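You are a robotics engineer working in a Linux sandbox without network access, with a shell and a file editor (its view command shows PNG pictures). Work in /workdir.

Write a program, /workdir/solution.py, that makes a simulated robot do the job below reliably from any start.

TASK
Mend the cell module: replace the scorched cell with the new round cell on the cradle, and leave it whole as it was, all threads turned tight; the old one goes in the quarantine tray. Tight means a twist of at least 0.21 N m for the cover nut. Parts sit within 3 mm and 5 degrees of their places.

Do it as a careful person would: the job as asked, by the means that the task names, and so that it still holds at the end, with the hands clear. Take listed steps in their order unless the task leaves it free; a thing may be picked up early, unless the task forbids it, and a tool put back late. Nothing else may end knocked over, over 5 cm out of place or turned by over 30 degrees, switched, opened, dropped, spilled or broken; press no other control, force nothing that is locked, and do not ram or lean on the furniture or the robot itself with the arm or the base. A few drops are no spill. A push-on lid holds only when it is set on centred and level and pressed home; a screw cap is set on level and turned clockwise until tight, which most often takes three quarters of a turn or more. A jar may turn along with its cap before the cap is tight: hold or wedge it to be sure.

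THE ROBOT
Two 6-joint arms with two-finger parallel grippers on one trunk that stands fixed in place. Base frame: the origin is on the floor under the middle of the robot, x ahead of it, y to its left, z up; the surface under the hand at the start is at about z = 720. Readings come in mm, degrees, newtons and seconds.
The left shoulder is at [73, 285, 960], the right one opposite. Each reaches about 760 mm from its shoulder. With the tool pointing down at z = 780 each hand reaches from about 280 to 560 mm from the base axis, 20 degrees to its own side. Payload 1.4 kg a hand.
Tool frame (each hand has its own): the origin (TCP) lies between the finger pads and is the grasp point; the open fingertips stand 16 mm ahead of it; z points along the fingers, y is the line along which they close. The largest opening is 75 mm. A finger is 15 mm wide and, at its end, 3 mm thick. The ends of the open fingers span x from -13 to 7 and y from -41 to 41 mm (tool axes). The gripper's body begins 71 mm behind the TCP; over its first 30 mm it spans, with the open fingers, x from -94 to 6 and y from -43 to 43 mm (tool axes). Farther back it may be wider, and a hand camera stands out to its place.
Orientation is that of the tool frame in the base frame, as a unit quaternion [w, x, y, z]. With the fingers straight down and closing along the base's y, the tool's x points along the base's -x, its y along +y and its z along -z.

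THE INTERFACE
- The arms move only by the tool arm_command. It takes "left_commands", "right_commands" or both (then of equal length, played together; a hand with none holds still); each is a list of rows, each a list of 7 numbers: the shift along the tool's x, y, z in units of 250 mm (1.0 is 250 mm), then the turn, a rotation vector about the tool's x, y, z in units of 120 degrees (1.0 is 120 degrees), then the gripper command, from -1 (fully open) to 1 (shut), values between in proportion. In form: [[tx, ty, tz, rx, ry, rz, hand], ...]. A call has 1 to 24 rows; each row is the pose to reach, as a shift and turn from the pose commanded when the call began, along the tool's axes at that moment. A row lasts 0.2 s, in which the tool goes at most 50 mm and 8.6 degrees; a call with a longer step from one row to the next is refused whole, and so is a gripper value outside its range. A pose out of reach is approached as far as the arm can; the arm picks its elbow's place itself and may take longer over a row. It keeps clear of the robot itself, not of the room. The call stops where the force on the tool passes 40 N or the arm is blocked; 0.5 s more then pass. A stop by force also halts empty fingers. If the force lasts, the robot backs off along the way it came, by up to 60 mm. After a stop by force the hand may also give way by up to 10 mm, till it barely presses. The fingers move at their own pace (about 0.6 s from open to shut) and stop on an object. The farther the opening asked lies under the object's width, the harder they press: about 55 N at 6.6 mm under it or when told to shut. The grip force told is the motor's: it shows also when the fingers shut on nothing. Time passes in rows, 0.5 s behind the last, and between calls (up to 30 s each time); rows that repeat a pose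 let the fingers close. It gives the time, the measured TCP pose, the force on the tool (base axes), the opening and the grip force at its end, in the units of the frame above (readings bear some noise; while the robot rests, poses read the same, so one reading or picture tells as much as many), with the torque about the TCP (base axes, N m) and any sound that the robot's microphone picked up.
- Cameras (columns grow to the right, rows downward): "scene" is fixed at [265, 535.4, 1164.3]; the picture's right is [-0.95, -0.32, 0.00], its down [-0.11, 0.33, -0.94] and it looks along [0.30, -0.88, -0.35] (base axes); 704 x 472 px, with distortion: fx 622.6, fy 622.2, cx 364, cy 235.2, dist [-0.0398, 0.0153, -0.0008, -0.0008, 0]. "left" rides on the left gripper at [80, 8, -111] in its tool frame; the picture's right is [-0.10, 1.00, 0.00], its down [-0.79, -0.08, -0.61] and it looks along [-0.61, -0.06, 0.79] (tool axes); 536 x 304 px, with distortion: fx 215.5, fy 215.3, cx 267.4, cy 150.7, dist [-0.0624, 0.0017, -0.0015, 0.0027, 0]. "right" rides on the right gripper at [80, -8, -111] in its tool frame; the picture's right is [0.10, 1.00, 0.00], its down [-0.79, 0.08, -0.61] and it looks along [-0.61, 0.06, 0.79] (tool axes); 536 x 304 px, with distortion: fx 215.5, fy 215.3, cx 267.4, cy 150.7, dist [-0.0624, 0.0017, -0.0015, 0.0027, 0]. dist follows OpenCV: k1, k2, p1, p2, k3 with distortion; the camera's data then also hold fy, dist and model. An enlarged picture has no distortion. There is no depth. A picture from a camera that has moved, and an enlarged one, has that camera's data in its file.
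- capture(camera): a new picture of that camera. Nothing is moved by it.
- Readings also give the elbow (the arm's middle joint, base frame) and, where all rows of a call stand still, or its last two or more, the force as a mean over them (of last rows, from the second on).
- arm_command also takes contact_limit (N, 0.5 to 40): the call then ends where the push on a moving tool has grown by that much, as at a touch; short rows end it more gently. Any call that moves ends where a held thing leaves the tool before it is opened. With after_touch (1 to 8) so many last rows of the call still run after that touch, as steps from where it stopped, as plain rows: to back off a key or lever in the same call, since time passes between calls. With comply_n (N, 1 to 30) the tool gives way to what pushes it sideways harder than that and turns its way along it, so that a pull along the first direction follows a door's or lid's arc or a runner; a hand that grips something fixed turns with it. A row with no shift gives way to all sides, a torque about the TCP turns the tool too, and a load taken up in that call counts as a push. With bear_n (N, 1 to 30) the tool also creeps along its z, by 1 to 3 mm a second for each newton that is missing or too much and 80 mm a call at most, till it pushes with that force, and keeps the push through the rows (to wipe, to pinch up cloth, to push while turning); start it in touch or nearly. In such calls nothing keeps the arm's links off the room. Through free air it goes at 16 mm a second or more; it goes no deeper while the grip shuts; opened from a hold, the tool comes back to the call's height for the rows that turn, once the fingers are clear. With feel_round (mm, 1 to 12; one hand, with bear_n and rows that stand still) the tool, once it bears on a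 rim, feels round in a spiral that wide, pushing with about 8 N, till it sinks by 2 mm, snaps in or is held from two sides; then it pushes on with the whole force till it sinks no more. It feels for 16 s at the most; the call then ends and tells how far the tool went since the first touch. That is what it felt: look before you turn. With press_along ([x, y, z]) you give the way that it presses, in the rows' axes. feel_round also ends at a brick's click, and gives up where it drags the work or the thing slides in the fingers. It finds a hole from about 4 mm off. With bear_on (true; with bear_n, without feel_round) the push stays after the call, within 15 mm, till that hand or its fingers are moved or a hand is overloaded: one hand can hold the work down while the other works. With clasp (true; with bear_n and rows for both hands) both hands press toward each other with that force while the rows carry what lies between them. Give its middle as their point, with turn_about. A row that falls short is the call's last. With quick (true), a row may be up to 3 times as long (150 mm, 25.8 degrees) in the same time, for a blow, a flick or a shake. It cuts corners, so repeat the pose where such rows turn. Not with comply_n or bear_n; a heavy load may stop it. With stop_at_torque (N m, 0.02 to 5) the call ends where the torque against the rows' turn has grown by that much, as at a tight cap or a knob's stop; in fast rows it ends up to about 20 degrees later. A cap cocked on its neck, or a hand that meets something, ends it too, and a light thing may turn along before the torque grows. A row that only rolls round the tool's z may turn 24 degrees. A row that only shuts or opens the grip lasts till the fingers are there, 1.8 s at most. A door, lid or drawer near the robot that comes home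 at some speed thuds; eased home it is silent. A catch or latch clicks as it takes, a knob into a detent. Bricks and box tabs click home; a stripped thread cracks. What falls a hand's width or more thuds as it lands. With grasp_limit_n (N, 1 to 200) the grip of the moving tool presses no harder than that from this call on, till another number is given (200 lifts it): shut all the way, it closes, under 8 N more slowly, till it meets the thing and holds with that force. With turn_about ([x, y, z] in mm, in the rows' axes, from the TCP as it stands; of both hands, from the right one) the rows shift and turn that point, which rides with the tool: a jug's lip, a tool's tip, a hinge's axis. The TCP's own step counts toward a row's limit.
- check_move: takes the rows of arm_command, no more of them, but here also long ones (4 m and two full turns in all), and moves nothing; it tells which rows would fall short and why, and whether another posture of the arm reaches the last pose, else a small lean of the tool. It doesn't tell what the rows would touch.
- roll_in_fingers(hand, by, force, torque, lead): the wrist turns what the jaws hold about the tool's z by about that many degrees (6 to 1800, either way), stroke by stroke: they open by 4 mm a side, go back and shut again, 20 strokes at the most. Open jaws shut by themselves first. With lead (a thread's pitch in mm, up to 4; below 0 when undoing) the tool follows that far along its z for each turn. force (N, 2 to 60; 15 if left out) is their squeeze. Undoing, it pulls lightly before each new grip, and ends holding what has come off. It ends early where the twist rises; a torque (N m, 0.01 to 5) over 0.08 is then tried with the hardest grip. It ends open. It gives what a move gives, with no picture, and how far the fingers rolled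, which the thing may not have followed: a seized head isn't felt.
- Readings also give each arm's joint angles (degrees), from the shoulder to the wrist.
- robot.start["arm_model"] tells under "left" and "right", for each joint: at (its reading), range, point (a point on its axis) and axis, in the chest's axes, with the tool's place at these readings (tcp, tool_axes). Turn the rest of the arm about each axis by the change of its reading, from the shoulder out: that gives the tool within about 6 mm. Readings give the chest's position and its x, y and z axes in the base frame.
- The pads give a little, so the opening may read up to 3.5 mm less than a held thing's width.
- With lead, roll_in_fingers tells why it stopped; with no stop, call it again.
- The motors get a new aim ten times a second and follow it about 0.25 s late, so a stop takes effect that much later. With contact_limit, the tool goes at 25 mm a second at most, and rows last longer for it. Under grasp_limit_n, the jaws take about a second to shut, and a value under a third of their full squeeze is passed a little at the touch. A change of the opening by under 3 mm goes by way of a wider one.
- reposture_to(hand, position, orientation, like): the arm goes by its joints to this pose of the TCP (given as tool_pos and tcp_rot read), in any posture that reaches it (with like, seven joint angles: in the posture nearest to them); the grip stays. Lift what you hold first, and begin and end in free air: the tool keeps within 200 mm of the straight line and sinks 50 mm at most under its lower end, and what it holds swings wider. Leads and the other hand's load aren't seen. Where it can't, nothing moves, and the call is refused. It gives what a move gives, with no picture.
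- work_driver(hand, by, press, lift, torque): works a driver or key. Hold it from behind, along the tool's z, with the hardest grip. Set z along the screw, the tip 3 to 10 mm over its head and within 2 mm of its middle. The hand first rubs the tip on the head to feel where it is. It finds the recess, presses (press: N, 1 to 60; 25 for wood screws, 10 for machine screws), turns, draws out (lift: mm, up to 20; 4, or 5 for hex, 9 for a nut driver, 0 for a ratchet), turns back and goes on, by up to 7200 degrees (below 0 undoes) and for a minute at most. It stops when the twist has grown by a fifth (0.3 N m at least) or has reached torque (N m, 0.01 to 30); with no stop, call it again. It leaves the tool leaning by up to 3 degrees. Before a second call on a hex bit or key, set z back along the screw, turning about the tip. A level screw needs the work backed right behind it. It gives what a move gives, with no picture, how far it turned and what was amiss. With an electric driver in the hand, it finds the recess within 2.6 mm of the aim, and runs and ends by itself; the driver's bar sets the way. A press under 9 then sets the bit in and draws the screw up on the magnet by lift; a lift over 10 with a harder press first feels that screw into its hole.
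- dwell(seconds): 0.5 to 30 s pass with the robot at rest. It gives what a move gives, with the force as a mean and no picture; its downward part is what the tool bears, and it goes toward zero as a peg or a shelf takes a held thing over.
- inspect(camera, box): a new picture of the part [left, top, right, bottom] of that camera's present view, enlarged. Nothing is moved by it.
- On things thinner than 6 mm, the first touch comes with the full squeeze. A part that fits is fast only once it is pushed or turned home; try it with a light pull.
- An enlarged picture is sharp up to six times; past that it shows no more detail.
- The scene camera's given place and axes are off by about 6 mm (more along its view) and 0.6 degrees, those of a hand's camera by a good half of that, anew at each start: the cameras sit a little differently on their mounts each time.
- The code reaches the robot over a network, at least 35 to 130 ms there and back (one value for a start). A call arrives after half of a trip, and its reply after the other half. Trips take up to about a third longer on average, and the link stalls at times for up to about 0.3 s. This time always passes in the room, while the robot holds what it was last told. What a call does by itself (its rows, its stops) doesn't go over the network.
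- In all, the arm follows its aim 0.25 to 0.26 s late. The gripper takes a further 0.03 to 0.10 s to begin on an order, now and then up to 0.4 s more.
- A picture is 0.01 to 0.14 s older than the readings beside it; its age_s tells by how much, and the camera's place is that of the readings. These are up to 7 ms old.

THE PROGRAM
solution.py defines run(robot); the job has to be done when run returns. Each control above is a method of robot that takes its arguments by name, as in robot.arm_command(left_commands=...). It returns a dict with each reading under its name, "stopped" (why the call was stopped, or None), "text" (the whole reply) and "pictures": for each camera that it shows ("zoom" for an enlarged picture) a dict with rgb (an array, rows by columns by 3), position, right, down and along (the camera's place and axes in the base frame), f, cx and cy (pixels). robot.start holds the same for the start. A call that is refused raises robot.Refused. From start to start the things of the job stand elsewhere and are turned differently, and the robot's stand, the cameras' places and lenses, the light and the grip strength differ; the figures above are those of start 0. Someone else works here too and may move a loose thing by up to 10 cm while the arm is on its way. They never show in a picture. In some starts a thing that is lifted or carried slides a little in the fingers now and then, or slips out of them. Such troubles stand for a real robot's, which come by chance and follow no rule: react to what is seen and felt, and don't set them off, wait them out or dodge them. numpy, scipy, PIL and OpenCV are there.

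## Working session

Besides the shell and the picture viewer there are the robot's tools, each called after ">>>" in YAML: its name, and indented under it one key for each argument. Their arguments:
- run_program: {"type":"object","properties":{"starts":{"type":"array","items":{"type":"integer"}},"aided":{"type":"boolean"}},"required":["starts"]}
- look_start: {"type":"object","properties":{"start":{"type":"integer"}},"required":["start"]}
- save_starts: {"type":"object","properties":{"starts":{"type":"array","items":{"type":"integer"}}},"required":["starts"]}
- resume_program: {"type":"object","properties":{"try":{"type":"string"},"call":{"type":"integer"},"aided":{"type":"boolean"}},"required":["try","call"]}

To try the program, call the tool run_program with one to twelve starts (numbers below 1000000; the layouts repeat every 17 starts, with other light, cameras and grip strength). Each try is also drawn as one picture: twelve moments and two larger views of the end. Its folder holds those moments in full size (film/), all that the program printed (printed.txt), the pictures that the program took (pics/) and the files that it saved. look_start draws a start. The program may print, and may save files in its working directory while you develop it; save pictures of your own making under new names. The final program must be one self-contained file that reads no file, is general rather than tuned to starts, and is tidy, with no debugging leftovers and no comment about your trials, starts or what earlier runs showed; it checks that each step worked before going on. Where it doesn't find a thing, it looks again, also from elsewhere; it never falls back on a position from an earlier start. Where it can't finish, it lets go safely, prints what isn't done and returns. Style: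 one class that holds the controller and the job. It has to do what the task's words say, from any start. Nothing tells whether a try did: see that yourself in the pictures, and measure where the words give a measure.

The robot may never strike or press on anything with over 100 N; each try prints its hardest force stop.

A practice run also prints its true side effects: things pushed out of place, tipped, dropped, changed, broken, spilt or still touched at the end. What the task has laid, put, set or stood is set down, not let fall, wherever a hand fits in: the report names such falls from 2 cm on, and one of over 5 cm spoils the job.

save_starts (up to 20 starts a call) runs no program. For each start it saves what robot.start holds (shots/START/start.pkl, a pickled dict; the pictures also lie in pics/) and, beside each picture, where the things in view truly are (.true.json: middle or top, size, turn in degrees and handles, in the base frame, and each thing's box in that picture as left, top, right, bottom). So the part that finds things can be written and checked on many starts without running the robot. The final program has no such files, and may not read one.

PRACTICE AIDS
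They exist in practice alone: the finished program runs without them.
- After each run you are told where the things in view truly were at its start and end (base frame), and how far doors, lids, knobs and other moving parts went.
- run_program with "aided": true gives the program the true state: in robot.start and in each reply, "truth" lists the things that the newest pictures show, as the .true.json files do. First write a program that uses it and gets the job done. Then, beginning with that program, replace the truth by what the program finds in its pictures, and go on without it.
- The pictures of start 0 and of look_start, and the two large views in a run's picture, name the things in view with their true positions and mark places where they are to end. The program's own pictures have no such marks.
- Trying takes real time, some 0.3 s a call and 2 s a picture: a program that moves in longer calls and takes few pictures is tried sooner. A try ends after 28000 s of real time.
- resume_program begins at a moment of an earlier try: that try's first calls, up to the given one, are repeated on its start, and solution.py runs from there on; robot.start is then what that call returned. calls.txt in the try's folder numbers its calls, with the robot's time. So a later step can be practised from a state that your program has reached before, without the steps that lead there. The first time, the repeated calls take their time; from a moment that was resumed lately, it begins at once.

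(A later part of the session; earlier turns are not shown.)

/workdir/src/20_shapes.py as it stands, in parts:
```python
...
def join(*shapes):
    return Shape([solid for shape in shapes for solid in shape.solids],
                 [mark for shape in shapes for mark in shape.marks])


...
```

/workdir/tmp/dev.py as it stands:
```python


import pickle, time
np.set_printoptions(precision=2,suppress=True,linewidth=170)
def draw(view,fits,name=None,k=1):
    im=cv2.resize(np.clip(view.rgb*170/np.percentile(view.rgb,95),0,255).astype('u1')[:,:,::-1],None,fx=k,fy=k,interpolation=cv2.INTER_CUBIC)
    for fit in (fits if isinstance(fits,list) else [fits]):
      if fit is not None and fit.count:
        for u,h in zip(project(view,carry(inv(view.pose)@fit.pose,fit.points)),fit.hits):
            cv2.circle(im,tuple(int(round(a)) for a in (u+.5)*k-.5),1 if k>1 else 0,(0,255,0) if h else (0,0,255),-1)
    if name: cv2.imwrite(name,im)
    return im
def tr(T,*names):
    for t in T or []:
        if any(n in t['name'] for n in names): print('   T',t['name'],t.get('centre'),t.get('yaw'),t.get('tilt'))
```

```bash
cd /workdir; d=$(ls -d runs/* | tail -1); python3 - <<E
import pickle,numpy as np
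np.set_printoptions(precision=2,suppress=True,linewidth=170)
r=pickle.load(open('$d/res.pkl','rb'))
for m in r:
    a=np.array(r[m])
    for j in range(6):
        e=a[:,j];d=a[:,6+j];o=[]
        for lo,hi in((-9,-.35),(-.35,-.07),(-.07,.07),(.07,.35),(.35,9)):
            k=(e>lo)&(e<=hi); o.append('%2d e%5.2f d%5.2f+-%.2f'%(k.sum(),e[k].mean(),d[k].mean(),d[k].std()) if k.sum() else ' '*22)
        print(m,j,' | '.join(o))
E
```

```text
0 0                        |  7 e-0.15 d-0.26+-0.12 | 14 e 0.01 d-0.04+-0.07 | 15 e 0.12 d 0.16+-0.12 |                       
0 1  6 e-0.47 d-0.10+-0.14 | 17 e-0.20 d-0.06+-0.10 | 12 e 0.02 d-0.01+-0.03 |  1 e 0.13 d 0.30+-0.00 |                       
0 2  1 e-0.41 d-0.20+-0.00 |  8 e-0.19 d-0.24+-0.19 | 16 e-0.02 d 0.01+-0.05 |  9 e 0.21 d 0.28+-0.23 |  2 e 0.40 d 0.30+-0.20
0 3  2 e-0.40 d-0.25+-0.05 | 13 e-0.17 d-0.10+-0.12 | 18 e-0.00 d 0.01+-0.07 |  3 e 0.10 d 0.20+-0.14 |                       
0 4                        |  7 e-0.13 d-0.16+-0.07 | 22 e-0.01 d 0.01+-0.07 |  7 e 0.11 d 0.14+-0.05 |                       
0 5                        |  4 e-0.16 d-0.15+-0.15 | 27 e 0.00 d-0.00+-0.06 |  4 e 0.12 d 0.13+-0.04 |  1 e 0.41 d 0.40+-0.00
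1 0                        |  6 e-0.10 d-0.10+-0.06 | 29 e 0.00 d-0.00+-0.06 |  1 e 0.16 d 0.20+-0.00 |                       
1 1 10 e-0.46 d-0.03+-0.05 | 11 e-0.20 d-0.01+-0.05 | 15 e-0.02 d 0.02+-0.05 |                        |                       
1 2                        |  9 e-0.18 d-0.18+-0.32 | 18 e-0.02 d 0.00+-0.00 |                        |  9 e 0.56 d 0.12+-0.19
1 3  5 e-0.48 d-0.18+-0.12 | 20 e-0.12 d-0.02+-0.06 | 11 e-0.02 d 0.02+-0.04 |                        |                       
1 4                        | 12 e-0.13 d-0.05+-0.05 | 21 e-0.00 d-0.00+-0.05 |  3 e 0.14 d 0.10+-0.00 |                       
1 5                        |                        | 21 e 0.00 d 0.00+-0.03 | 15 e 0.15 d 0.04+-0.08 |                       
2 0                        | 11 e-0.16 d-0.24+-0.08 | 15 e-0.01 d 0.01+-0.06 | 10 e 0.10 d 0.25+-0.07 |                       
2 1  2 e-0.51 d-0.40+-0.30 | 23 e-0.19 d-0.02+-0.04 | 10 e-0.01 d 0.01+-0.03 |  1 e 0.10 d 0.10+-0.00 |                       
2 2  1 e-0.44 d-0.40+-0.00 |  9 e-0.19 d-0.11+-0.10 | 11 e-0.01 d-0.03+-0.06 | 13 e 0.14 d 0.17+-0.21 |  2 e 0.50 d 0.65+-0.15
2 3  1 e-0.47 d-0.30+-0.00 | 13 e-0.16 d-0.16+-0.14 | 19 e-0.02 d 0.03+-0.06 |  3 e 0.23 d 0.17+-0.12 |                       
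2 4                        |  3 e-0.14 d-0.23+-0.12 | 30 e 0.01 d 0.01+-0.05 |  3 e 0.16 d 0.13+-0.05 |                       
2 5  1 e-0.37 d-0.40+-0.00 |  8 e-0.18 d-0.20+-0.13 | 22 e 0.01 d 0.01+-0.03 |  5 e 0.13 d 0.14+-0.15 |                       
```

```bash
cd /workdir && cat build.sh && wc -l src/*.py tmp/dev.py && cat src/00_head.py src/10_geom.py src/20_shapes.py src/30_parts.py
```

```text
#!/bin/bash
# ./build.sh [experiment file]: with an argument adds dev helpers
cd /workdir
if [ -n "$1" ]; then cat $(ls src/*.py | grep -v 99_) tmp/dev.py $1 > solution.py; else cat src/*.py > solution.py; fi
python3 -m py_compile solution.py
   10 src/00_head.py
   82 src/10_geom.py
  135 src/20_shapes.py
   23 src/30_parts.py
  130 src/40_kin.py
  165 src/50_vision.py
  151 src/60_control.py
   15 tmp/dev.py
  711 total
"""Replace the scorched cell of the cell module with the new one from the cradle."""
from collections import namedtuple
from types import SimpleNamespace

import cv2
import numpy as np
from scipy.optimize import least_squares
from scipy.spatial.transform import Rotation

X, Y, Z = np.eye(3)


# ---------------------------------------------------------------- rigid motions (mm, degrees)

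def turn(vector):
    """Rotation matrix of a rotation vector in degrees."""
    return cv2.Rodrigues(np.radians(np.asarray(vector, float)))[0]


def angles(rotation):
    """Rotation vector in degrees of a rotation matrix."""
    return np.degrees(Rotation.from_matrix(rotation).as_rotvec())


def frame(rotation=None, place=(0, 0, 0)):
    pose = np.eye(4)
    if rotation is not None:
        pose[:3, :3] = rotation
    pose[:3, 3] = place
    return pose


def shift(x=0.0, y=0.0, z=0.0):
    return frame(None, (x, y, z))


def spin(vector):
    return frame(turn(vector))


def twist(six):
    """Pose from a shift and a rotation vector."""
    return frame(turn(six[3:]), six[:3])


def untwist(pose):
    return np.r_[pose[:3, 3], angles(pose[:3, :3])]


def inv(pose):
    return np.linalg.inv(pose)


def carry(pose, points):
    """Points moved by a pose, or by each of a stack of poses."""
    place = pose[..., :3, 3]
    moved = np.asarray(points, float) @ np.swapaxes(pose[..., :3, :3], -1, -2)
    return moved + (place[..., None, :] if moved.ndim > place.ndim else place)


def blend(first, second, share):
    """The pose that lies a share of the way from one pose to another."""
    rotation = first[:3, :3] @ turn(share * angles(first[:3, :3].T @ second[:3, :3]))
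    return frame(rotation, first[:3, 3] + share * (second[:3, 3] - first[:3, 3]))


def apart(first, second):
    """Distance and angle between two poses."""
    six = untwist(inv(first) @ second)
    return norm(six[:3]), norm(six[3:])


def unit(vector):
    vector = np.asarray(vector, float)
    return vector / np.maximum(np.linalg.norm(vector, axis=-1, keepdims=True), 1e-9)


def norm(vector):
    return float(np.linalg.norm(vector))


def heading(vector):
    return float(np.degrees(np.arctan2(vector[1], vector[0])))


def wrap(degrees):
    return (degrees + 180.0) % 360.0 - 180.0


def between(first, second):
    """Angle between two directions."""
    return float(np.degrees(np.arccos(np.clip(unit(first) @ unit(second), -1, 1))))


# ---------------------------------------------------------------- shapes and their edges

# How the inner side of an edge differs in colour from its outer side.
LIGHT = np.array([1.0, 1.0, 1.0]) / 3
DARK = -LIGHT
RED = np.array([0.7, -0.7, 0.0])
GREEN = np.array([-0.6, 0.9, -0.3])
YELLOW = np.array([0.5, 0.3, -0.8])
ANY = np.zeros(3)

# Solids without a colour hide and obstruct, but their outline is not looked for.
Box = namedtuple("Box", "low high colour", defaults=[None])
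Drum = namedtuple("Drum", "x y radius bottom top colour ends", defaults=[None, (True, True)])
# A mark is a set of edge samples on a surface, with the way that the surface faces.
Shape = namedtuple("Shape", "solids marks", defaults=[()])


def join(*shapes):
    return Shape([solid for shape in shapes for solid in shape.solids],
                 [mark for shape in shapes for mark in shape.marks])


def edge_rows(points, tangents, inward, colour):
    """Edge samples: place, direction, the way to the inner side and its colour."""
    return np.hstack([np.broadcast_to(part, points.shape) for part in (points, tangents, inward, colour)])


def line_rows(start, end, inward, colour, pitch=4.0):
    start, end = np.asarray(start, float), np.asarray(end, float)
    count = max(1, int(norm(end - start) / pitch))
    share = (np.arange(count)[:, None] + 0.5) / count
    return edge_rows(start + share * (end - start), unit(end - start), inward, colour)


def ring(centre, radius, pitch=2.0):
    """Points, outward directions and tangents of a level circle."""
    angle = np.linspace(0, 2 * np.pi, max(16, int(2 * np.pi * radius / pitch)), endpoint=False)
    out = np.c_[np.cos(angle), np.sin(angle), 0 * angle]
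    return np.asarray(centre, float) + radius * out, out, np.cross(Z, out)


def disc_mark(centre, radius, colour, facing=Z):
    points, out, along = ring(centre, radius, 1.5)
    return edge_rows(points, along, -out, colour), facing


def band_mark(centre, radius, colour_above):
    points, out, along = ring(centre, radius)
    return edge_rows(points, along, Z, colour_above), out


def box_outline(box, eye):
    rows, ends = [], np.array([box.low, box.high], float)
    seen = np.array([eye < ends[0], eye > ends[1]])
    for side, axis in np.argwhere(seen):
        for end, other in np.argwhere(~seen):
            if other != axis:
                line = ends.copy()
                line[:, axis], line[:, other] = ends[side, axis], ends[end, other]
                rows.append(line_rows(*line, np.eye(3)[other] * (1 - 2 * end), box.colour))
    return rows


def drum_outline(drum, eye):
    rows, axis = [], np.array([drum.x, drum.y, 0.0])
    toward = (eye - axis) * (1, 1, 0)
    if norm(toward) > drum.radius:
        for sign in (1, -1):
            out = turn(Z * sign * np.degrees(np.arccos(drum.radius / norm(toward)))) @ unit(toward)
            foot = axis + drum.radius * out
            rows.append(line_rows(foot + Z * drum.bottom, foot + Z * drum.top, -out, drum.colour, 2.0))
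    for wanted, height, up in zip(drum.ends, (drum.bottom, drum.top), (-1, 1)):
        if wanted:
            points, out, along = ring(axis + Z * height, drum.radius)
            wall_seen = ((eye - points) * out).sum(1) > 0
            if up * (eye[2] - height) > 0:
                rows.append(edge_rows(points, along, -out, drum.colour)[~wall_seen])
            else:
                rows.append(edge_rows(points, along, -up * Z, drum.colour)[wall_seen])
    return rows


def hidden(shape, eye, points, margin):
    """Which points the shape, grown by the margin, hides from the eye."""
    way = points - eye
    way[np.abs(way) < 1e-9] = 1e-9
    result = np.zeros(points.shape[:-1], bool)
    for solid in shape.solids:
        if isinstance(solid, Box):
            first = (np.subtract(solid.low, margin) - eye) / way
            second = (np.add(solid.high, margin) - eye) / way
            near, far = np.minimum(first, second).max(-1), np.maximum(first, second).min(-1)
        else:
            start = eye[:2] - (solid.x, solid.y)
            square = (way[..., :2] ** 2).sum(-1)
            middle = -(way[..., :2] @ start) / square
            half = np.sqrt(np.maximum(middle ** 2 - (start @ start - (solid.radius + margin) ** 2) / square, 0))
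            first, second = ((height - eye[2]) / way[..., 2] for height in (solid.bottom - margin, solid.top + margin))
            near = np.maximum(middle - half, np.minimum(first, second))
            far = np.minimum(middle + half, np.maximum(first, second))
        result |= (near < far) & (far > 0) & (near < 1)
    return result


def distance(shape, points):
    """Distance of points from the shape, below zero inside it."""
    result = np.full(points.shape[:-1], np.inf)
    for solid in shape.solids:
        if isinstance(solid, Box):
            outside = np.maximum(solid.low - points, points - solid.high)
        else:
            outside = np.stack([np.hypot(points[..., 0] - solid.x, points[..., 1] - solid.y) - solid.radius,
                                np.maximum(solid.bottom - points[..., 2], points[..., 2] - solid.top)], -1)
        result = np.minimum(result, np.linalg.norm(np.maximum(outside, 0), axis=-1) + np.minimum(outside.max(-1), 0))
    return result


def edges(shape, eye):
    """The edge samples of the shape that the eye sees."""
    rows = [part for solid in shape.solids if solid.colour is not None
            for part in (box_outline if isinstance(solid, Box) else drum_outline)(solid, eye)]
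    rows += [part[(unit(eye - part[:, :3]) * facing).sum(1) > 0.2] for part, facing in shape.marks]
    rows = np.vstack(rows + [np.zeros((0, 12))])
    return rows[~hidden(shape, eye, rows[:, :3] + unit(eye - rows[:, :3]) * 1.5, -0.2)]


def corners(shape):
    """Corners of boxes round the shape's solids."""
    spans = [(solid.low, solid.high) if isinstance(solid, Box) else
             ((solid.x - solid.radius, solid.y - solid.radius, solid.bottom),
              (solid.x + solid.radius, solid.y + solid.radius, solid.top)) for solid in shape.solids]
    return np.array([(x, y, z) for span in spans for x in np.array(span)[:, 0] for y in np.array(span)[:, 1]
                     for z in np.array(span)[:, 2]], float)


# ---------------------------------------------------------------- the parts

# The module's parts share one frame: its origin lies on the table under the middle, x runs along the row of cells.
TABLE = 720.0
STUDS = (-94.0, 94.0)
POCKETS = (-56.25, -18.75, 18.75, 56.25)
POCKET_FLOOR, POCKET_RIM, LID_BOTTOM, LID_TOP, STUD_TOP = 10.0, 26.0, 72.0, 104.0, 112.0

SLOTS = [(line_rows(start, end, inward, DARK, 8), Z) for x in np.arange(-60.0, 61, 10) for side in (1, -1)
         for start, end, inward in (((x + 1.6 * side, -17, 104.2), (x + 1.6 * side, 17, 104.2), -side * X),
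                                    ((x - 1, 18 * side, 104.2), (x + 1, 18 * side, 104.2), -side * Y))]
# The lid is the cover on the comb, with the links between them; they are handled as one.
LID = Shape([Box((-110, -27, 84), (110, 27, LID_TOP), LIGHT), Box((-110, -27, LID_BOTTOM), (110, 27, 84), DARK)], SLOTS)
BASE = Shape([Box((-110, -27, 10), (110, 27, POCKET_RIM), LIGHT), Box((-110, -36, 0), (110, 36, 10))]
             + [Drum(x, 0, 3, POCKET_RIM, STUD_TOP) for x in STUDS])
CELL_ROW = Shape([Drum(x, 0, 16, POCKET_RIM, 80) for x in POCKETS])
NUT_PAIR = Shape([Drum(x, 0, 14, LID_TOP + 5, LID_TOP + 18) for x in STUDS])
WHOLE = join(BASE, CELL_ROW, LID, NUT_PAIR)

# A nut's origin is the middle of its foot.
NUT = Shape([Drum(0, 0, 13.7, 5, 18, DARK), Drum(0, 0, 9, 0, 5)], [disc_mark((0, 0, 18), 3.5, DARK)])
```

```bash
cd /workdir && cat src/40_kin.py src/50_vision.py
```

```text
# ---------------------------------------------------------------- the arms and hands

JOINT_LOW = np.array([-148, -88, 14, -88, 2, -118.0])
JOINT_HIGH = np.array([173, 118, 175, 88, 178, 118.0])
UPPER_ARM, FOREARM, FOREARM_BEND = 264.0, float(np.hypot(245, 60)), heading((245, 60))
# How far each joint trails its aim by friction, and how far its link trails the motor by play.
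FRICTION_LAG = np.array([0.45, 1.2, 0.9, 0.6, 0.65, 0.6])
PLAY = np.array([0.24, 0.05, 0.03, 0.03, 0.11, 0.09])
OPENING = 75.0


def hinge(axis, degrees, then):
    """A stack of poses: a turn about one axis, then a shift."""
    first, second = (axis + 1) % 3, (axis + 2) % 3
    pose = np.tile(np.eye(4), np.shape(degrees) + (1, 1))
    cos, sin = np.cos(np.radians(degrees)), np.sin(np.radians(degrees))
    pose[..., first, first], pose[..., first, second] = cos, -sin
    pose[..., second, first], pose[..., second, second] = sin, cos
    return pose @ shift(*then)


def links(arm, joints):
    """Frames at the shoulder, elbow, wrist, the hand's root and the tool, for one set of joint angles or many."""
    angle = np.moveaxis(np.asarray(joints, float), -1, 0)
    shoulder = shift(*arm.root) @ hinge(2, -arm.side * angle[0], (20, 0, 0))
    elbow = shoulder @ hinge(1, angle[1], (0, 0, UPPER_ARM))
    wrist = elbow @ hinge(1, angle[2] - 90, (245, 0, 60))
    hand = wrist @ hinge(1, angle[3] - 90, (0, 0, -74))
    tool = hand @ hinge(0, arm.side * (angle[4] - 90), (0, 0, 0)) @ hinge(2, arm.side * angle[5], (-44, 0, -166.3))
    return shoulder, elbow, wrist, hand, tool @ np.diag([-1.0, 1, -1, 1])


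def forward(arm, joints):
    return links(arm, joints)[-1]


def inverse(arm, pose):
    """Joint angles for one tool pose or many; nan where it is out of reach."""
    x, z = pose[..., :3, 0], pose[..., :3, 2]
    hand = pose[..., :3, 3] - 166.3 * z - 44 * x - arm.root
    out = unit(hand * (1, 1, 0))
    side = np.cross(Z, out)
    pitch = np.arctan2((z * out).sum(-1), -z[..., 2])
    lower = np.sin(pitch)[..., None] * out - np.cos(pitch)[..., None] * Z
    wrist = hand - 74 * lower
    reach, height = (wrist * out).sum(-1) - 20, wrist[..., 2]
    with np.errstate(invalid="ignore"):
        bend = np.arccos((reach ** 2 + height ** 2 - UPPER_ARM ** 2 - FOREARM ** 2) / (2 * UPPER_ARM * FOREARM))
    lift = np.arctan2(reach, height) - np.arctan2(FOREARM * np.sin(bend), UPPER_ARM + FOREARM * np.cos(bend))
    elbow = bend + np.radians(FOREARM_BEND)
    back = np.cross(side, lower)
    roll = np.arctan2((np.cross(back, x) * z).sum(-1), (back * x).sum(-1))
    swing = np.arcsin(np.clip((z * side).sum(-1), -1, 1))
    return np.degrees(np.stack([-arm.side * np.arctan2(out[..., 1], out[..., 0]), lift, elbow,
                                np.pi - pitch - lift - elbow, np.pi / 2 + arm.side * swing, -arm.side * roll], -1))


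def leeway(joints):
    """Degrees to the nearest joint limit, the stretched elbow counting as a limit; below zero if out of reach."""
    room = np.minimum(joints - JOINT_LOW, JOINT_HIGH - joints) - (0, 0, 10, 0, 0, 0)
    return np.nan_to_num(room.min(-1), nan=-99.0)


def gravity_load(arm, joints):
    """Rough torque of the arm's own weight on the shoulder, elbow and wrist (N m)."""
    shoulder, elbow, wrist, _, tool = links(arm, joints)
    weights = ((elbow[..., :3, 3], 15.0), (wrist[..., :3, 3], 10.0), (carry(tool, (-44, 0, -130)), 10.0))
    return np.stack([sum(weight * ((place - joint[..., :3, 3]) * shoulder[..., :3, 0]).sum(-1)
                         for place, weight in weights[first:]) / 1000
                     for first, joint in enumerate((shoulder, elbow, wrist))], -1)


def joint_errors(arm, joints, play=0.0, terms=None):
    """How far the links stand from the read joint angles: zero errors, sag under weight, and play."""
    terms = arm.terms if terms is None else terms
    sag = np.zeros(np.shape(joints))
    sag[..., 1:4] = terms[6:9] * gravity_load(arm, np.nan_to_num(joints))
    return terms[:6] + sag - play * terms[9:15]


def solve(arm, pose):
    """The joint readings at which the tool truly has this pose."""
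    joints = inverse(arm, pose)
    return joints - joint_errors(arm, joints - arm.terms[:6])


def pointing_down(place, yaw, lean=0.0):
    """A tool pose with the camera behind the fingers as seen along yaw, and the fingers leaning that way."""
    return frame(turn(yaw * Z) @ turn(-lean * Y) @ np.diag([-1.0, 1, -1]), place)


def finger_outline(gap):
    """The edges of the two fingers that the hand's camera sees against the background."""
    lines = (((5.6, 3.5, 13.6), (5.6, 7.67, -9.2), -Y), ((5.5, 8.75, -12.6), (5.5, 17.5, -32.7), -Y),
             ((3.7, 0.2, 16.2), (-4.8, 0.2, 16.3), Y), ((-8.26, 0.22, 13.8), (-17.7, 0.22, 3.8), Y),
             ((5.7, 0.8, 15.6), (5.7, 2.4, 15.6), -Z))
    return Shape([], [(line_rows((start + Y * gap / 2) * mirror, (end + Y * gap / 2) * mirror, inward * mirror, ANY, 1.0),
                       unit(X - Z)) for start, end, inward in lines for mirror in ((1, 1, 1), (1, -1, 1))])


def hand_hulls(gap):
    """Corners of convex pieces that together cover the hand as its camera sees it."""
    tip = [(6.5, -1, 17.5), (6.5, 4.5, 17.5), (-6, -1, 17.5), (-6, 4.5, 17.5), (6.5, 9.5, -11), (6.5, -1, -11),
           (-36, -1, -9), (-36, 9.5, -9)]
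    root = tip[4:] + [(x, y, z) for x in (6.5, -98) for y in (-1, 29) for z in (-51, -71)]
    body = [(x, y, z) for x in (7, -96) for y in (-48, 48) for z in (-60, -105)]
    return [(np.array(part) + Y * gap / 2) * (1, side, 1) for part in (tip, root) for side in (1, -1)] + [np.array(body)]


def hand_balls(gap):
    """Balls (x, y, z, radius) in the tool's axes that fill the fingers, the hand and its camera."""
    finger = [(x, 1.7, 14.6, 1.7) for x in (4, 0, -4)] + [(x, 2.3, 8, 2.3) for x in (3.3, -4, -11)]
    finger += [(x, 3, 0, 3) for x in (2.6, -8, -19)] + [(x, 4.2, -11, 4.2) for x in (1.5, -10, -21, -32)]
    finger += [(x, 7, -25, 7) for x in (-1, -15, -30, -45)] + [(x, 9, -40, 9) for x in (-3, -20, -40, -60)]
    finger += [(x, 11, -60, 11) for x in (-5, -25, -45, -65, -86)]
    finger = np.array(finger) + (0, gap / 2, 0, 0)
    body = [(x, y, -79, 15) for x in (-8, -32, -56, -81) for y in (-30, 0, 30)] + [(-84, 0, -103, 14)]
    body += [(-44, 0, z, 31) for z in (-110, -140, -170, -200)]
    camera = [(x, 0, -124, 10) for x in (0, 20, 40, 60)] + [(86, y, -120, 17) for y in (-7, 7)]
    return np.vstack([finger, finger * (1, -1, 1, 1), body, camera])


def arm_balls(arm, joints):
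    """Centres and radii of balls that fill the forearm and the wrist."""
    _, elbow, wrist, hand, _ = links(arm, joints)
    forearm = carry(wrist, [(-share * 245, 0, -share ** 3 * 60) for share in np.linspace(0, 1, 6)])
    motor = carry(hand, [(45, 0, 0), (45, 0, 40)])
    return np.concatenate([forearm, motor], -2), np.array([46.0] * 6 + [40.0] * 2)


# ---------------------------------------------------------------- pictures

def make_view(picture):
    """A picture with its lens; pose is the camera's place as the readings give it."""
    rgb = np.ascontiguousarray(picture["rgb"]).astype(np.float32)
    axes = np.array([picture["right"], picture["down"], picture["along"]], float).T
    return SimpleNamespace(rgb=cv2.GaussianBlur(rgb, (0, 0), 0.8), size=np.array(rgb.shape[1::-1]), hulls=[],
                           pose=frame(Rotation.from_matrix(axes).as_matrix(), picture["position"]),
                           focal=np.array([picture["f"], picture.get("fy", picture["f"])], float),
                           centre=np.array([picture["cx"], picture["cy"]], float),
                           dist=np.array(picture.get("dist", np.zeros(5)), float))


def project(view, points):
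    """Pixels of points given in the camera's axes; those outside its cone land far off the picture."""
    depth = np.maximum(points[..., 2], 1e-3)
    x, y = points[..., 0] / depth, points[..., 1] / depth
    k1, k2, p1, p2, k3 = view.dist
    square = x * x + y * y
    radial = 1 + square * (k1 + square * (k2 + square * k3))
    flat = np.stack([x * radial + 2 * p1 * x * y + p2 * (square + 2 * x * x),
                     y * radial + p1 * (square + 2 * y * y) + 2 * p2 * x * y], -1)
    return np.where(((depth > 1) & (square < 3.5))[..., None], flat * view.focal + view.centre, -1e4)


def in_sight(view, points, border=2.0):
    """Which points, given in the camera's axes, lie in the picture and not behind the camera's own hand."""
    pixels = project(view, points)
    result = ((pixels > border) & (pixels < view.size - 1 - border)).all(-1)
    flat = points[..., :2] / np.maximum(points[..., 2:], 1e-3)
    for hull in view.hulls:
        rim = cv2.convexHull((hull[:, :2] / hull[:, 2:]).astype(np.float32))[:, 0]
        inward = (np.roll(rim, -1, 0) - rim)[:, ::-1] * (-1, 1)
        result &= (flat @ inward.T < (rim * inward).sum(1)).any(-1)
    return result


def colours(view, pixels):
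    grid = np.asarray(pixels, np.float32)
    found = cv2.remap(view.rgb, grid.reshape(len(grid), -1, 2), None, cv2.INTER_LINEAR, borderMode=cv2.BORDER_REPLICATE)
    return found.reshape(grid.shape[:-1] + (3,))


def unscreened(points, eye, screens, margin=0.5):
    """Which points no screen, a (shape, pose) pair, hides from the eye."""
    result = np.ones(points.shape[:-1], bool)
    for shape, pose in screens:
        result &= ~hidden(shape, carry(inv(pose), eye), carry(inv(pose), points), margin)
    return result


def match_edges(view, shape, pose, screens, millimetres):
    """For each edge sample in sight, the best fitting edge of the picture within so many millimetres across it."""
    rows = edges(shape, inv(pose)[:3, 3])
    points = carry(pose, rows[:, :3])
    keep = in_sight(view, points, 4) & unscreened(points, np.zeros(3), screens)
    if keep.sum() < 8:
        return None
    rows, points = rows[keep], points[keep]
    pixels = project(view, points)
    along = unit(project(view, points + 0.2 * rows[:, 3:6] @ pose[:3, :3].T) - pixels)
    across = along[:, ::-1] * (1, -1)
    inner = project(view, points + 0.2 * rows[:, 6:9] @ pose[:3, :3].T) - pixels
    across *= np.where((inner * across).sum(1) < 0, -1, 1)[:, None]
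    scale = view.focal[0] / points[:, 2]
    width = max(2.0, millimetres * np.median(scale))
    step = max(0.5, width / 20)
    offsets = np.arange(-np.ceil(width / step) - 3, np.ceil(width / step) + 4) * step
    line = pixels[:, None] + offsets[None, :, None] * across[:, None]
    profile = np.sqrt(sum(colours(view, line + side * along[:, None]) for side in (-1.5, 0, 1.5)) / 3 + 4)
    slope = profile[:, 4:] + profile[:, 3:-1] - profile[:, 1:-3] - profile[:, :-4]
    offsets, colour = offsets[3:-3], rows[:, 9:]
    answer = np.where(colour.any(1)[:, None], np.einsum("nkc,nc->nk", slope, colour), np.linalg.norm(slope, axis=2) / 1.7)
    middle = answer[:, 1:-1]
    peaks = np.where((middle >= answer[:, :-2]) & (middle > answer[:, 2:]), middle, 0)
    best = np.argmax(np.sqrt(np.maximum(peaks, 0)) * np.exp(-0.5 * (offsets / width) ** 2), 1)
    each = np.arange(len(rows))
    before, peak, after = (answer[each, best + k] for k in range(3))
    exact = offsets[best] + step * np.clip(0.5 * (before - after) / (before - 2 * peak + after - 1e-9), -1, 1)
    return SimpleNamespace(points=rows[:, :3], found=pixels + exact[:, None] * across, across=across, scale=scale,
                           strength=np.clip((peaks[each, best] - 0.2) / 0.6, 0, 1))


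def fit_edges(view, shape, guess, spread, reach, screens=(), pivot=(0, 0, 0)):
    """Refine the pose of a shape on the edges of a picture; poses are given as view.pose is.

    spread is the doubt of the guess: three shifts and three turns in the shape's axes, about the pivot.
    reach is how far an edge is looked for at first. support is the share of the edges in sight that were found.
    """
    to_camera = inv(view.pose)
    screens = [(screen, to_camera @ pose) for screen, pose in screens]
    start = pose = to_camera @ guess @ shift(*pivot)
    spread, back = np.asarray(spread, float), inv(shift(*pivot))
    for millimetres in np.geomspace(reach, 0.6, 3 + int(2 * np.log2(reach))):
        match = match_edges(view, shape, pose @ back, screens, millimetres)
        if match is None:
            return SimpleNamespace(pose=guess, support=0.0, count=0)

        def misses(trial):
            return ((project(view, carry(trial @ back, match.points)) - match.found) * match.across).sum(1) / match.scale

        for tight in (1.0, 0.6, 0.4):
            miss = misses(pose)
            slopes = np.stack([(misses(pose @ twist(0.01 * step)) - miss) / 0.01 for step in np.eye(6)], 1)
            width = np.maximum(tight * millimetres, np.hypot(0.25, 0.6 / match.scale))
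            weight = match.strength / (1 + (miss / width) ** 2) ** 2 / width ** 2 * (np.abs(slopes).max(1) < 50)
            normal = (slopes.T * weight) @ slopes + np.diag(spread ** -2)
            pull = (slopes.T * weight) @ miss + untwist(inv(start) @ pose) / spread ** 2
            pose = pose @ twist(-np.linalg.solve(normal, pull))
    hits = (np.abs(misses(pose)) < 0.35 + 1 / match.scale) & (match.strength > 0.2)
    return SimpleNamespace(pose=view.pose @ pose @ back, support=float(hits.mean()), count=int(hits.sum()),
                           doubt=np.sqrt(np.diag(inv(normal))), points=match.points, hits=hits)


def plan_view(view, height, centre, half, pitch=1.0):
    """The picture redrawn on a level plane; also where it shows that plane, and the place of each pixel."""
    steps = np.arange(-half, half + pitch / 2, pitch)
    grid = np.stack(np.broadcast_arrays(centre[0] + steps[None], centre[1] + steps[:, None], height), -1)
    points = carry(inv(view.pose), grid)
    return colours(view, project(view, points)), in_sight(view, points), grid


def blobs(mask, grid, smallest, largest):
    """Middle, long direction, length and width of the patches of a plan view with so many pixels."""
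    _, labels, stats, _ = cv2.connectedComponentsWithStats(mask.astype(np.uint8))
    found = []
    for label in np.flatnonzero((stats[1:, 4] > smallest) & (stats[1:, 4] < largest)) + 1:
        points = grid[labels == label]
        values, vectors = np.linalg.eigh(np.cov(points.T))
        length, width = np.sqrt(12 * np.maximum(values[[2, 1]], 0))
        found.append(SimpleNamespace(middle=points.mean(0), way=vectors[:, 2], length=length, width=width, points=points))
    return found


def lid_guesses(view, height, centre, half):
    """Poses of the lid that agree with a row of dark slots at about this height."""
    rgb, shown, grid = plan_view(view, height, centre, half)
    grey = rgb.mean(2)
    ground = cv2.morphologyEx(grey, cv2.MORPH_CLOSE, np.ones((7, 7), np.uint8))
    bars = [bar for bar in blobs((grey < 0.84 * ground) & shown, grid, 50, 260) if 27 < bar.length < 46 and bar.width < 6.5]
    row = []
    for bar in bars:
        side = np.cross(bar.way, Z)
        near = [other for other in bars if abs(other.way @ bar.way) > 0.98 and norm(other.middle - bar.middle) < 140
                and abs((other.middle - bar.middle) @ bar.way) < 3 + 0.2 * norm(other.middle - bar.middle)]
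        if len(near) > len(row):
            row, level = sorted(near, key=lambda other: other.middle @ side), np.c_[side, bar.way, Z]
    if len(row) < 4:
        return []
    gaps = np.diff([bar.middle @ level[:, 0] for bar in row])
    if not 7.5 < np.median(gaps) < 13:
        return []
    numbers = np.r_[0, np.cumsum(np.round(gaps / np.median(gaps)))]
    ends = np.array([bar.middle + sign * level[:, 1] * bar.length / 2 for bar in row for sign in (1, -1)])
    eye, start = view.pose[:3, 3], frame(level, ends.mean(0))
    model = np.array([(10 * number, 18 * sign, LID_TOP) for number in numbers for sign in (1, -1)])
    middle = model.mean(0)

    def misses(six):
        return np.r_[400 * (unit(carry(start @ twist(six), model - middle) - eye) - unit(ends - eye)).ravel(), six[3:] / 2]

    pose = start @ twist(least_squares(misses, np.zeros(6)).x) @ shift(*-middle)
    return [pose @ shift(60 - 10 * first) for first in range(int(13 - numbers[-1]))]
```

```bash
cd /workdir && cat src/60_control.py tmp/dev.py; ls tmp
```

```text
class CellModuleRepair:
    """Drives the two arms by their joints, keeps a map of the things on the table, and does the job."""

    def __init__(self, robot):
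        self.robot = robot
        self.things = {}
        self.arms = [self.make_arm(name, side) for name, side in (("left", 1), ("right", -1))]
        self.read(robot.start)
        for arm in self.arms:
            arm.aim = arm.joints.copy()
            arm.lens = make_view(robot.start["pictures"][arm.name])
            arm.mount = inv(arm.read_pose) @ arm.lens.pose

    def make_arm(self, name, side):
        start = self.robot.start
        points = np.array(start["arm_model"][name]["point"]) + start["chest position"]
        return SimpleNamespace(name=name, side=side, root=np.r_[points[0, :2], points[1, 2]], joints=None,
                               play=np.zeros(6), bias=np.zeros(6), opening=OPENING, held=None,
                               terms=np.r_[np.zeros(6), 0.05, 0.05, 0.4, PLAY], sightings=[])

    # ------------------------------------------------------------ readings and motion

    def read(self, reply):
        for arm in self.arms:
            if f"{arm.name}_tool_pos" in reply:
                joints = np.delete(np.array(reply[f"{arm.name}_joint angles"], float), 2)
                if arm.joints is not None:
                    arm.play = np.clip(arm.play + (joints - arm.joints) / PLAY, -1, 1)
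                arm.joints = joints
                arm.read_pose = frame(forward(arm, joints)[:3, :3], reply[f"{arm.name}_tool_pos"])
                arm.gap, arm.squeeze = reply[f"{arm.name}_finger_gap"], reply[f"{arm.name}_gripper_force"]
                arm.force, arm.moment = (np.array(reply[f"{arm.name}_{key}"], float) for key in ("wrist_force", "moment"))
        return reply

    def call(self, control, **arguments):
        return self.read(getattr(self.robot, control)(**arguments))

    @staticmethod
    def correction(arm, joints, play, terms=None):
        """What takes a pose as it is read to where it truly is."""
        return forward(arm, joints + joint_errors(arm, joints, play, terms)) @ inv(forward(arm, joints))

    def tool(self, arm):
        """The true pose of the tool."""
        return self.correction(arm, arm.joints, arm.play) @ arm.read_pose

    def send(self, arm, aims, **options):
        """Give the motors these aims, a row each, adding rows where a step is too long; False if it was stopped."""
        poses, last = [], forward(arm, arm.aim)
        for pose in forward(arm, np.array(aims)):
            length, angle = apart(last, pose)
            count = int(np.ceil(max(length / 45, angle / 7.4, 1e-6)))
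            poses += [blend(last, pose, (step + 1) / count) for step in range(count)]
            last = pose
        for first in range(0, len(poses), 24):
            start = inv(forward(arm, arm.aim))
            rows = [np.r_[untwist(start @ pose) / np.repeat([250, 120], 3), 1 - 2 * arm.opening / OPENING].tolist()
                    for pose in poses[first:first + 24]]
            if self.call("arm_command", **{f"{arm.name}_commands": rows}, **options)["stopped"]:
                arm.aim = arm.joints.copy()
                return False
            arm.aim = inverse(arm, poses[first:first + 24][-1])
        return True

    def follow(self, arm, path, **options):
        """Follow a path of joint readings, leading each moving joint by its friction lag."""
        aims, trail = [], arm.joints.copy()
        for joints in path:
            trail = np.clip(trail, joints - 0.15, joints + 0.15)
            aims.append(joints + arm.bias + FRICTION_LAG * (joints - trail) / 0.15)
        return self.send(arm, np.clip(aims, JOINT_LOW + (0, 0, 3, 0, 0, 0), JOINT_HIGH), **options)

    def grip(self, arm, opening, **options):
        arm.opening = float(np.clip(opening, 0, OPENING))
        self.send(arm, [arm.aim] * 2, **options)

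    def anchor(self, arm):
        """Make the motors' aim known by naming the present pose as the one to reach."""
        pose = forward(arm, arm.joints)
        aim = arm.joints.copy()
        try:
            self.call("reposture_to", hand=arm.name, position=pose[:3, 3].tolist(),
                      orientation=np.roll(Rotation.from_matrix(pose[:3, :3]).as_quat(), 1).tolist())
            arm.aim = aim
        except self.robot.Refused:
            pass

    # ------------------------------------------------------------ cameras

    def hand_view(self, arm, view):
        """Add the true place of the camera, and what its hand hides, to a picture just taken."""
        view.read_pose, view.joints, view.play = arm.read_pose, arm.joints, arm.play
        view.pose = self.tool(arm) @ arm.mount
        view.hulls = [carry(inv(arm.mount), hull) for hull in hand_hulls(arm.gap)]
        return view

    def enlarge(self, camera, lens, pixels):
        """An enlarged picture of the part of a camera's view that holds these pixels."""
        low, high = np.clip(pixels.min(0), 0, lens.size), np.clip(pixels.max(0), 0, lens.size)
        half = lens.size / 2 * np.clip(((high - low) / lens.size).max(), 1 / 6, 1)
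        middle = np.clip((low + high) / 2, half, lens.size - half)
        box = np.round(np.r_[middle - half, middle + half]).astype(int).tolist()
        return make_view(self.call("inspect", camera=camera, box=box)["pictures"]["zoom"])

    def snap(self, arm, points=None, border=8.0):
        """A picture from a hand's camera: the whole view, or enlarged on these points."""
        if points is None:
            return self.hand_view(arm, make_view(self.call("capture", camera=arm.name)["pictures"][arm.name]))
        seen = carry(inv(self.tool(arm) @ arm.mount), points)
        pixels = project(arm.lens, np.vstack([seen + border * way for way in (X, -X, Y, -Y)]))
        pixels = pixels[pixels[:, 0] > -1e4] if (pixels[:, 0] > -1e4).any() else np.array([(0, 0), arm.lens.size])
        return self.hand_view(arm, self.enlarge(arm.name, arm.lens, pixels))

    def find_mount(self, arm):
        """Measure where the camera sits on the hand from its picture of the fingers."""
        shape = finger_outline(arm.gap)
        view = self.snap(arm, carry(self.tool(arm), np.vstack([rows[:, :3] for rows, _ in shape.marks])))
        view.hulls = []
        fits = [fit_edges(view, shape, self.tool(arm) @ shift(*offset), (4, 4, 4, 0.02, 0.02, 0.02), 6)
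                for offset in np.vstack([np.zeros(3), 4 * np.eye(3), -4 * np.eye(3)])]
        fit = max(fits, key=lambda fit: fit.count)
        if fit.support > 0.8:
            arm.mount = inv(fit.pose) @ view.pose
        return fit.support > 0.8

    def calibrate(self, module):
        """Fit the arms' joint errors and camera mounts to their sightings of the level module; returns its pose."""
        pivot = shift(z=80)
        typical = np.r_[np.zeros(6), 0.05, 0.05, 0.4, PLAY, np.zeros(6)]
        doubt = np.r_[[2.0] * 6, 0.06, 0.08, 0.5, 0.02 + 0.4 * PLAY, [0.5] * 3, [0.35] * 3]

        def mount_of(arm, values):
            return twist(values[15:]) @ arm.finger_mount

        def misses(values):
            place = module @ twist([values[0], values[1], 0, 0, 0, values[2]])
            parts = []
            for arm, own in zip(self.arms, values[3:].reshape(2, -1)):
                parts.append((own - typical) / doubt)
                for view, seen, noise in arm.sightings:
                    camera = self.correction(arm, view.joints, view.play, own[:15]) @ view.read_pose @ mount_of(arm, own)
                    parts.append(untwist(inv(place @ pivot) @ camera @ seen @ pivot) / noise)
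            return np.concatenate(parts)

        found = least_squares(misses, np.r_[0, 0, 0, typical, typical], loss="soft_l1", f_scale=2.0)
        for arm, own in zip(self.arms, found.x[3:].reshape(2, -1)):
            arm.terms, arm.mount = own[:15], mount_of(arm, own)
        self.fit_result = found
        return module @ twist([found.x[0], found.x[1], 0, 0, 0, found.x[2]])


import pickle, time
np.set_printoptions(precision=2,suppress=True,linewidth=170)
def draw(view,fits,name=None,k=1):
    im=cv2.resize(np.clip(view.rgb*170/np.percentile(view.rgb,95),0,255).astype('u1')[:,:,::-1],None,fx=k,fy=k,interpolation=cv2.INTER_CUBIC)
    for fit in (fits if isinstance(fits,list) else [fits]):
      if fit is not None and fit.count:
        for u,h in zip(project(view,carry(inv(view.pose)@fit.pose,fit.points)),fit.hits):
            cv2.circle(im,tuple(int(round(a)) for a in (u+.5)*k-.5),1 if k>1 else 0,(0,255,0) if h else (0,0,255),-1)
    if name: cv2.imwrite(name,im)
    return im
def tr(T,*names):
    for t in T or []:
        if any(n in t['name'] for n in names): print('   T',t['name'],t.get('centre'),t.get('yaw'),t.get('tilt'))
a.py
b.py
c.py
cal2.pkl
dev.py
e.py
ik.py
kin.py
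lib0.py
m.png
m2.png
mont.py
ov.py
ov0.png
ov1.png
ov2.png
parts0.py
slotfind.py
```

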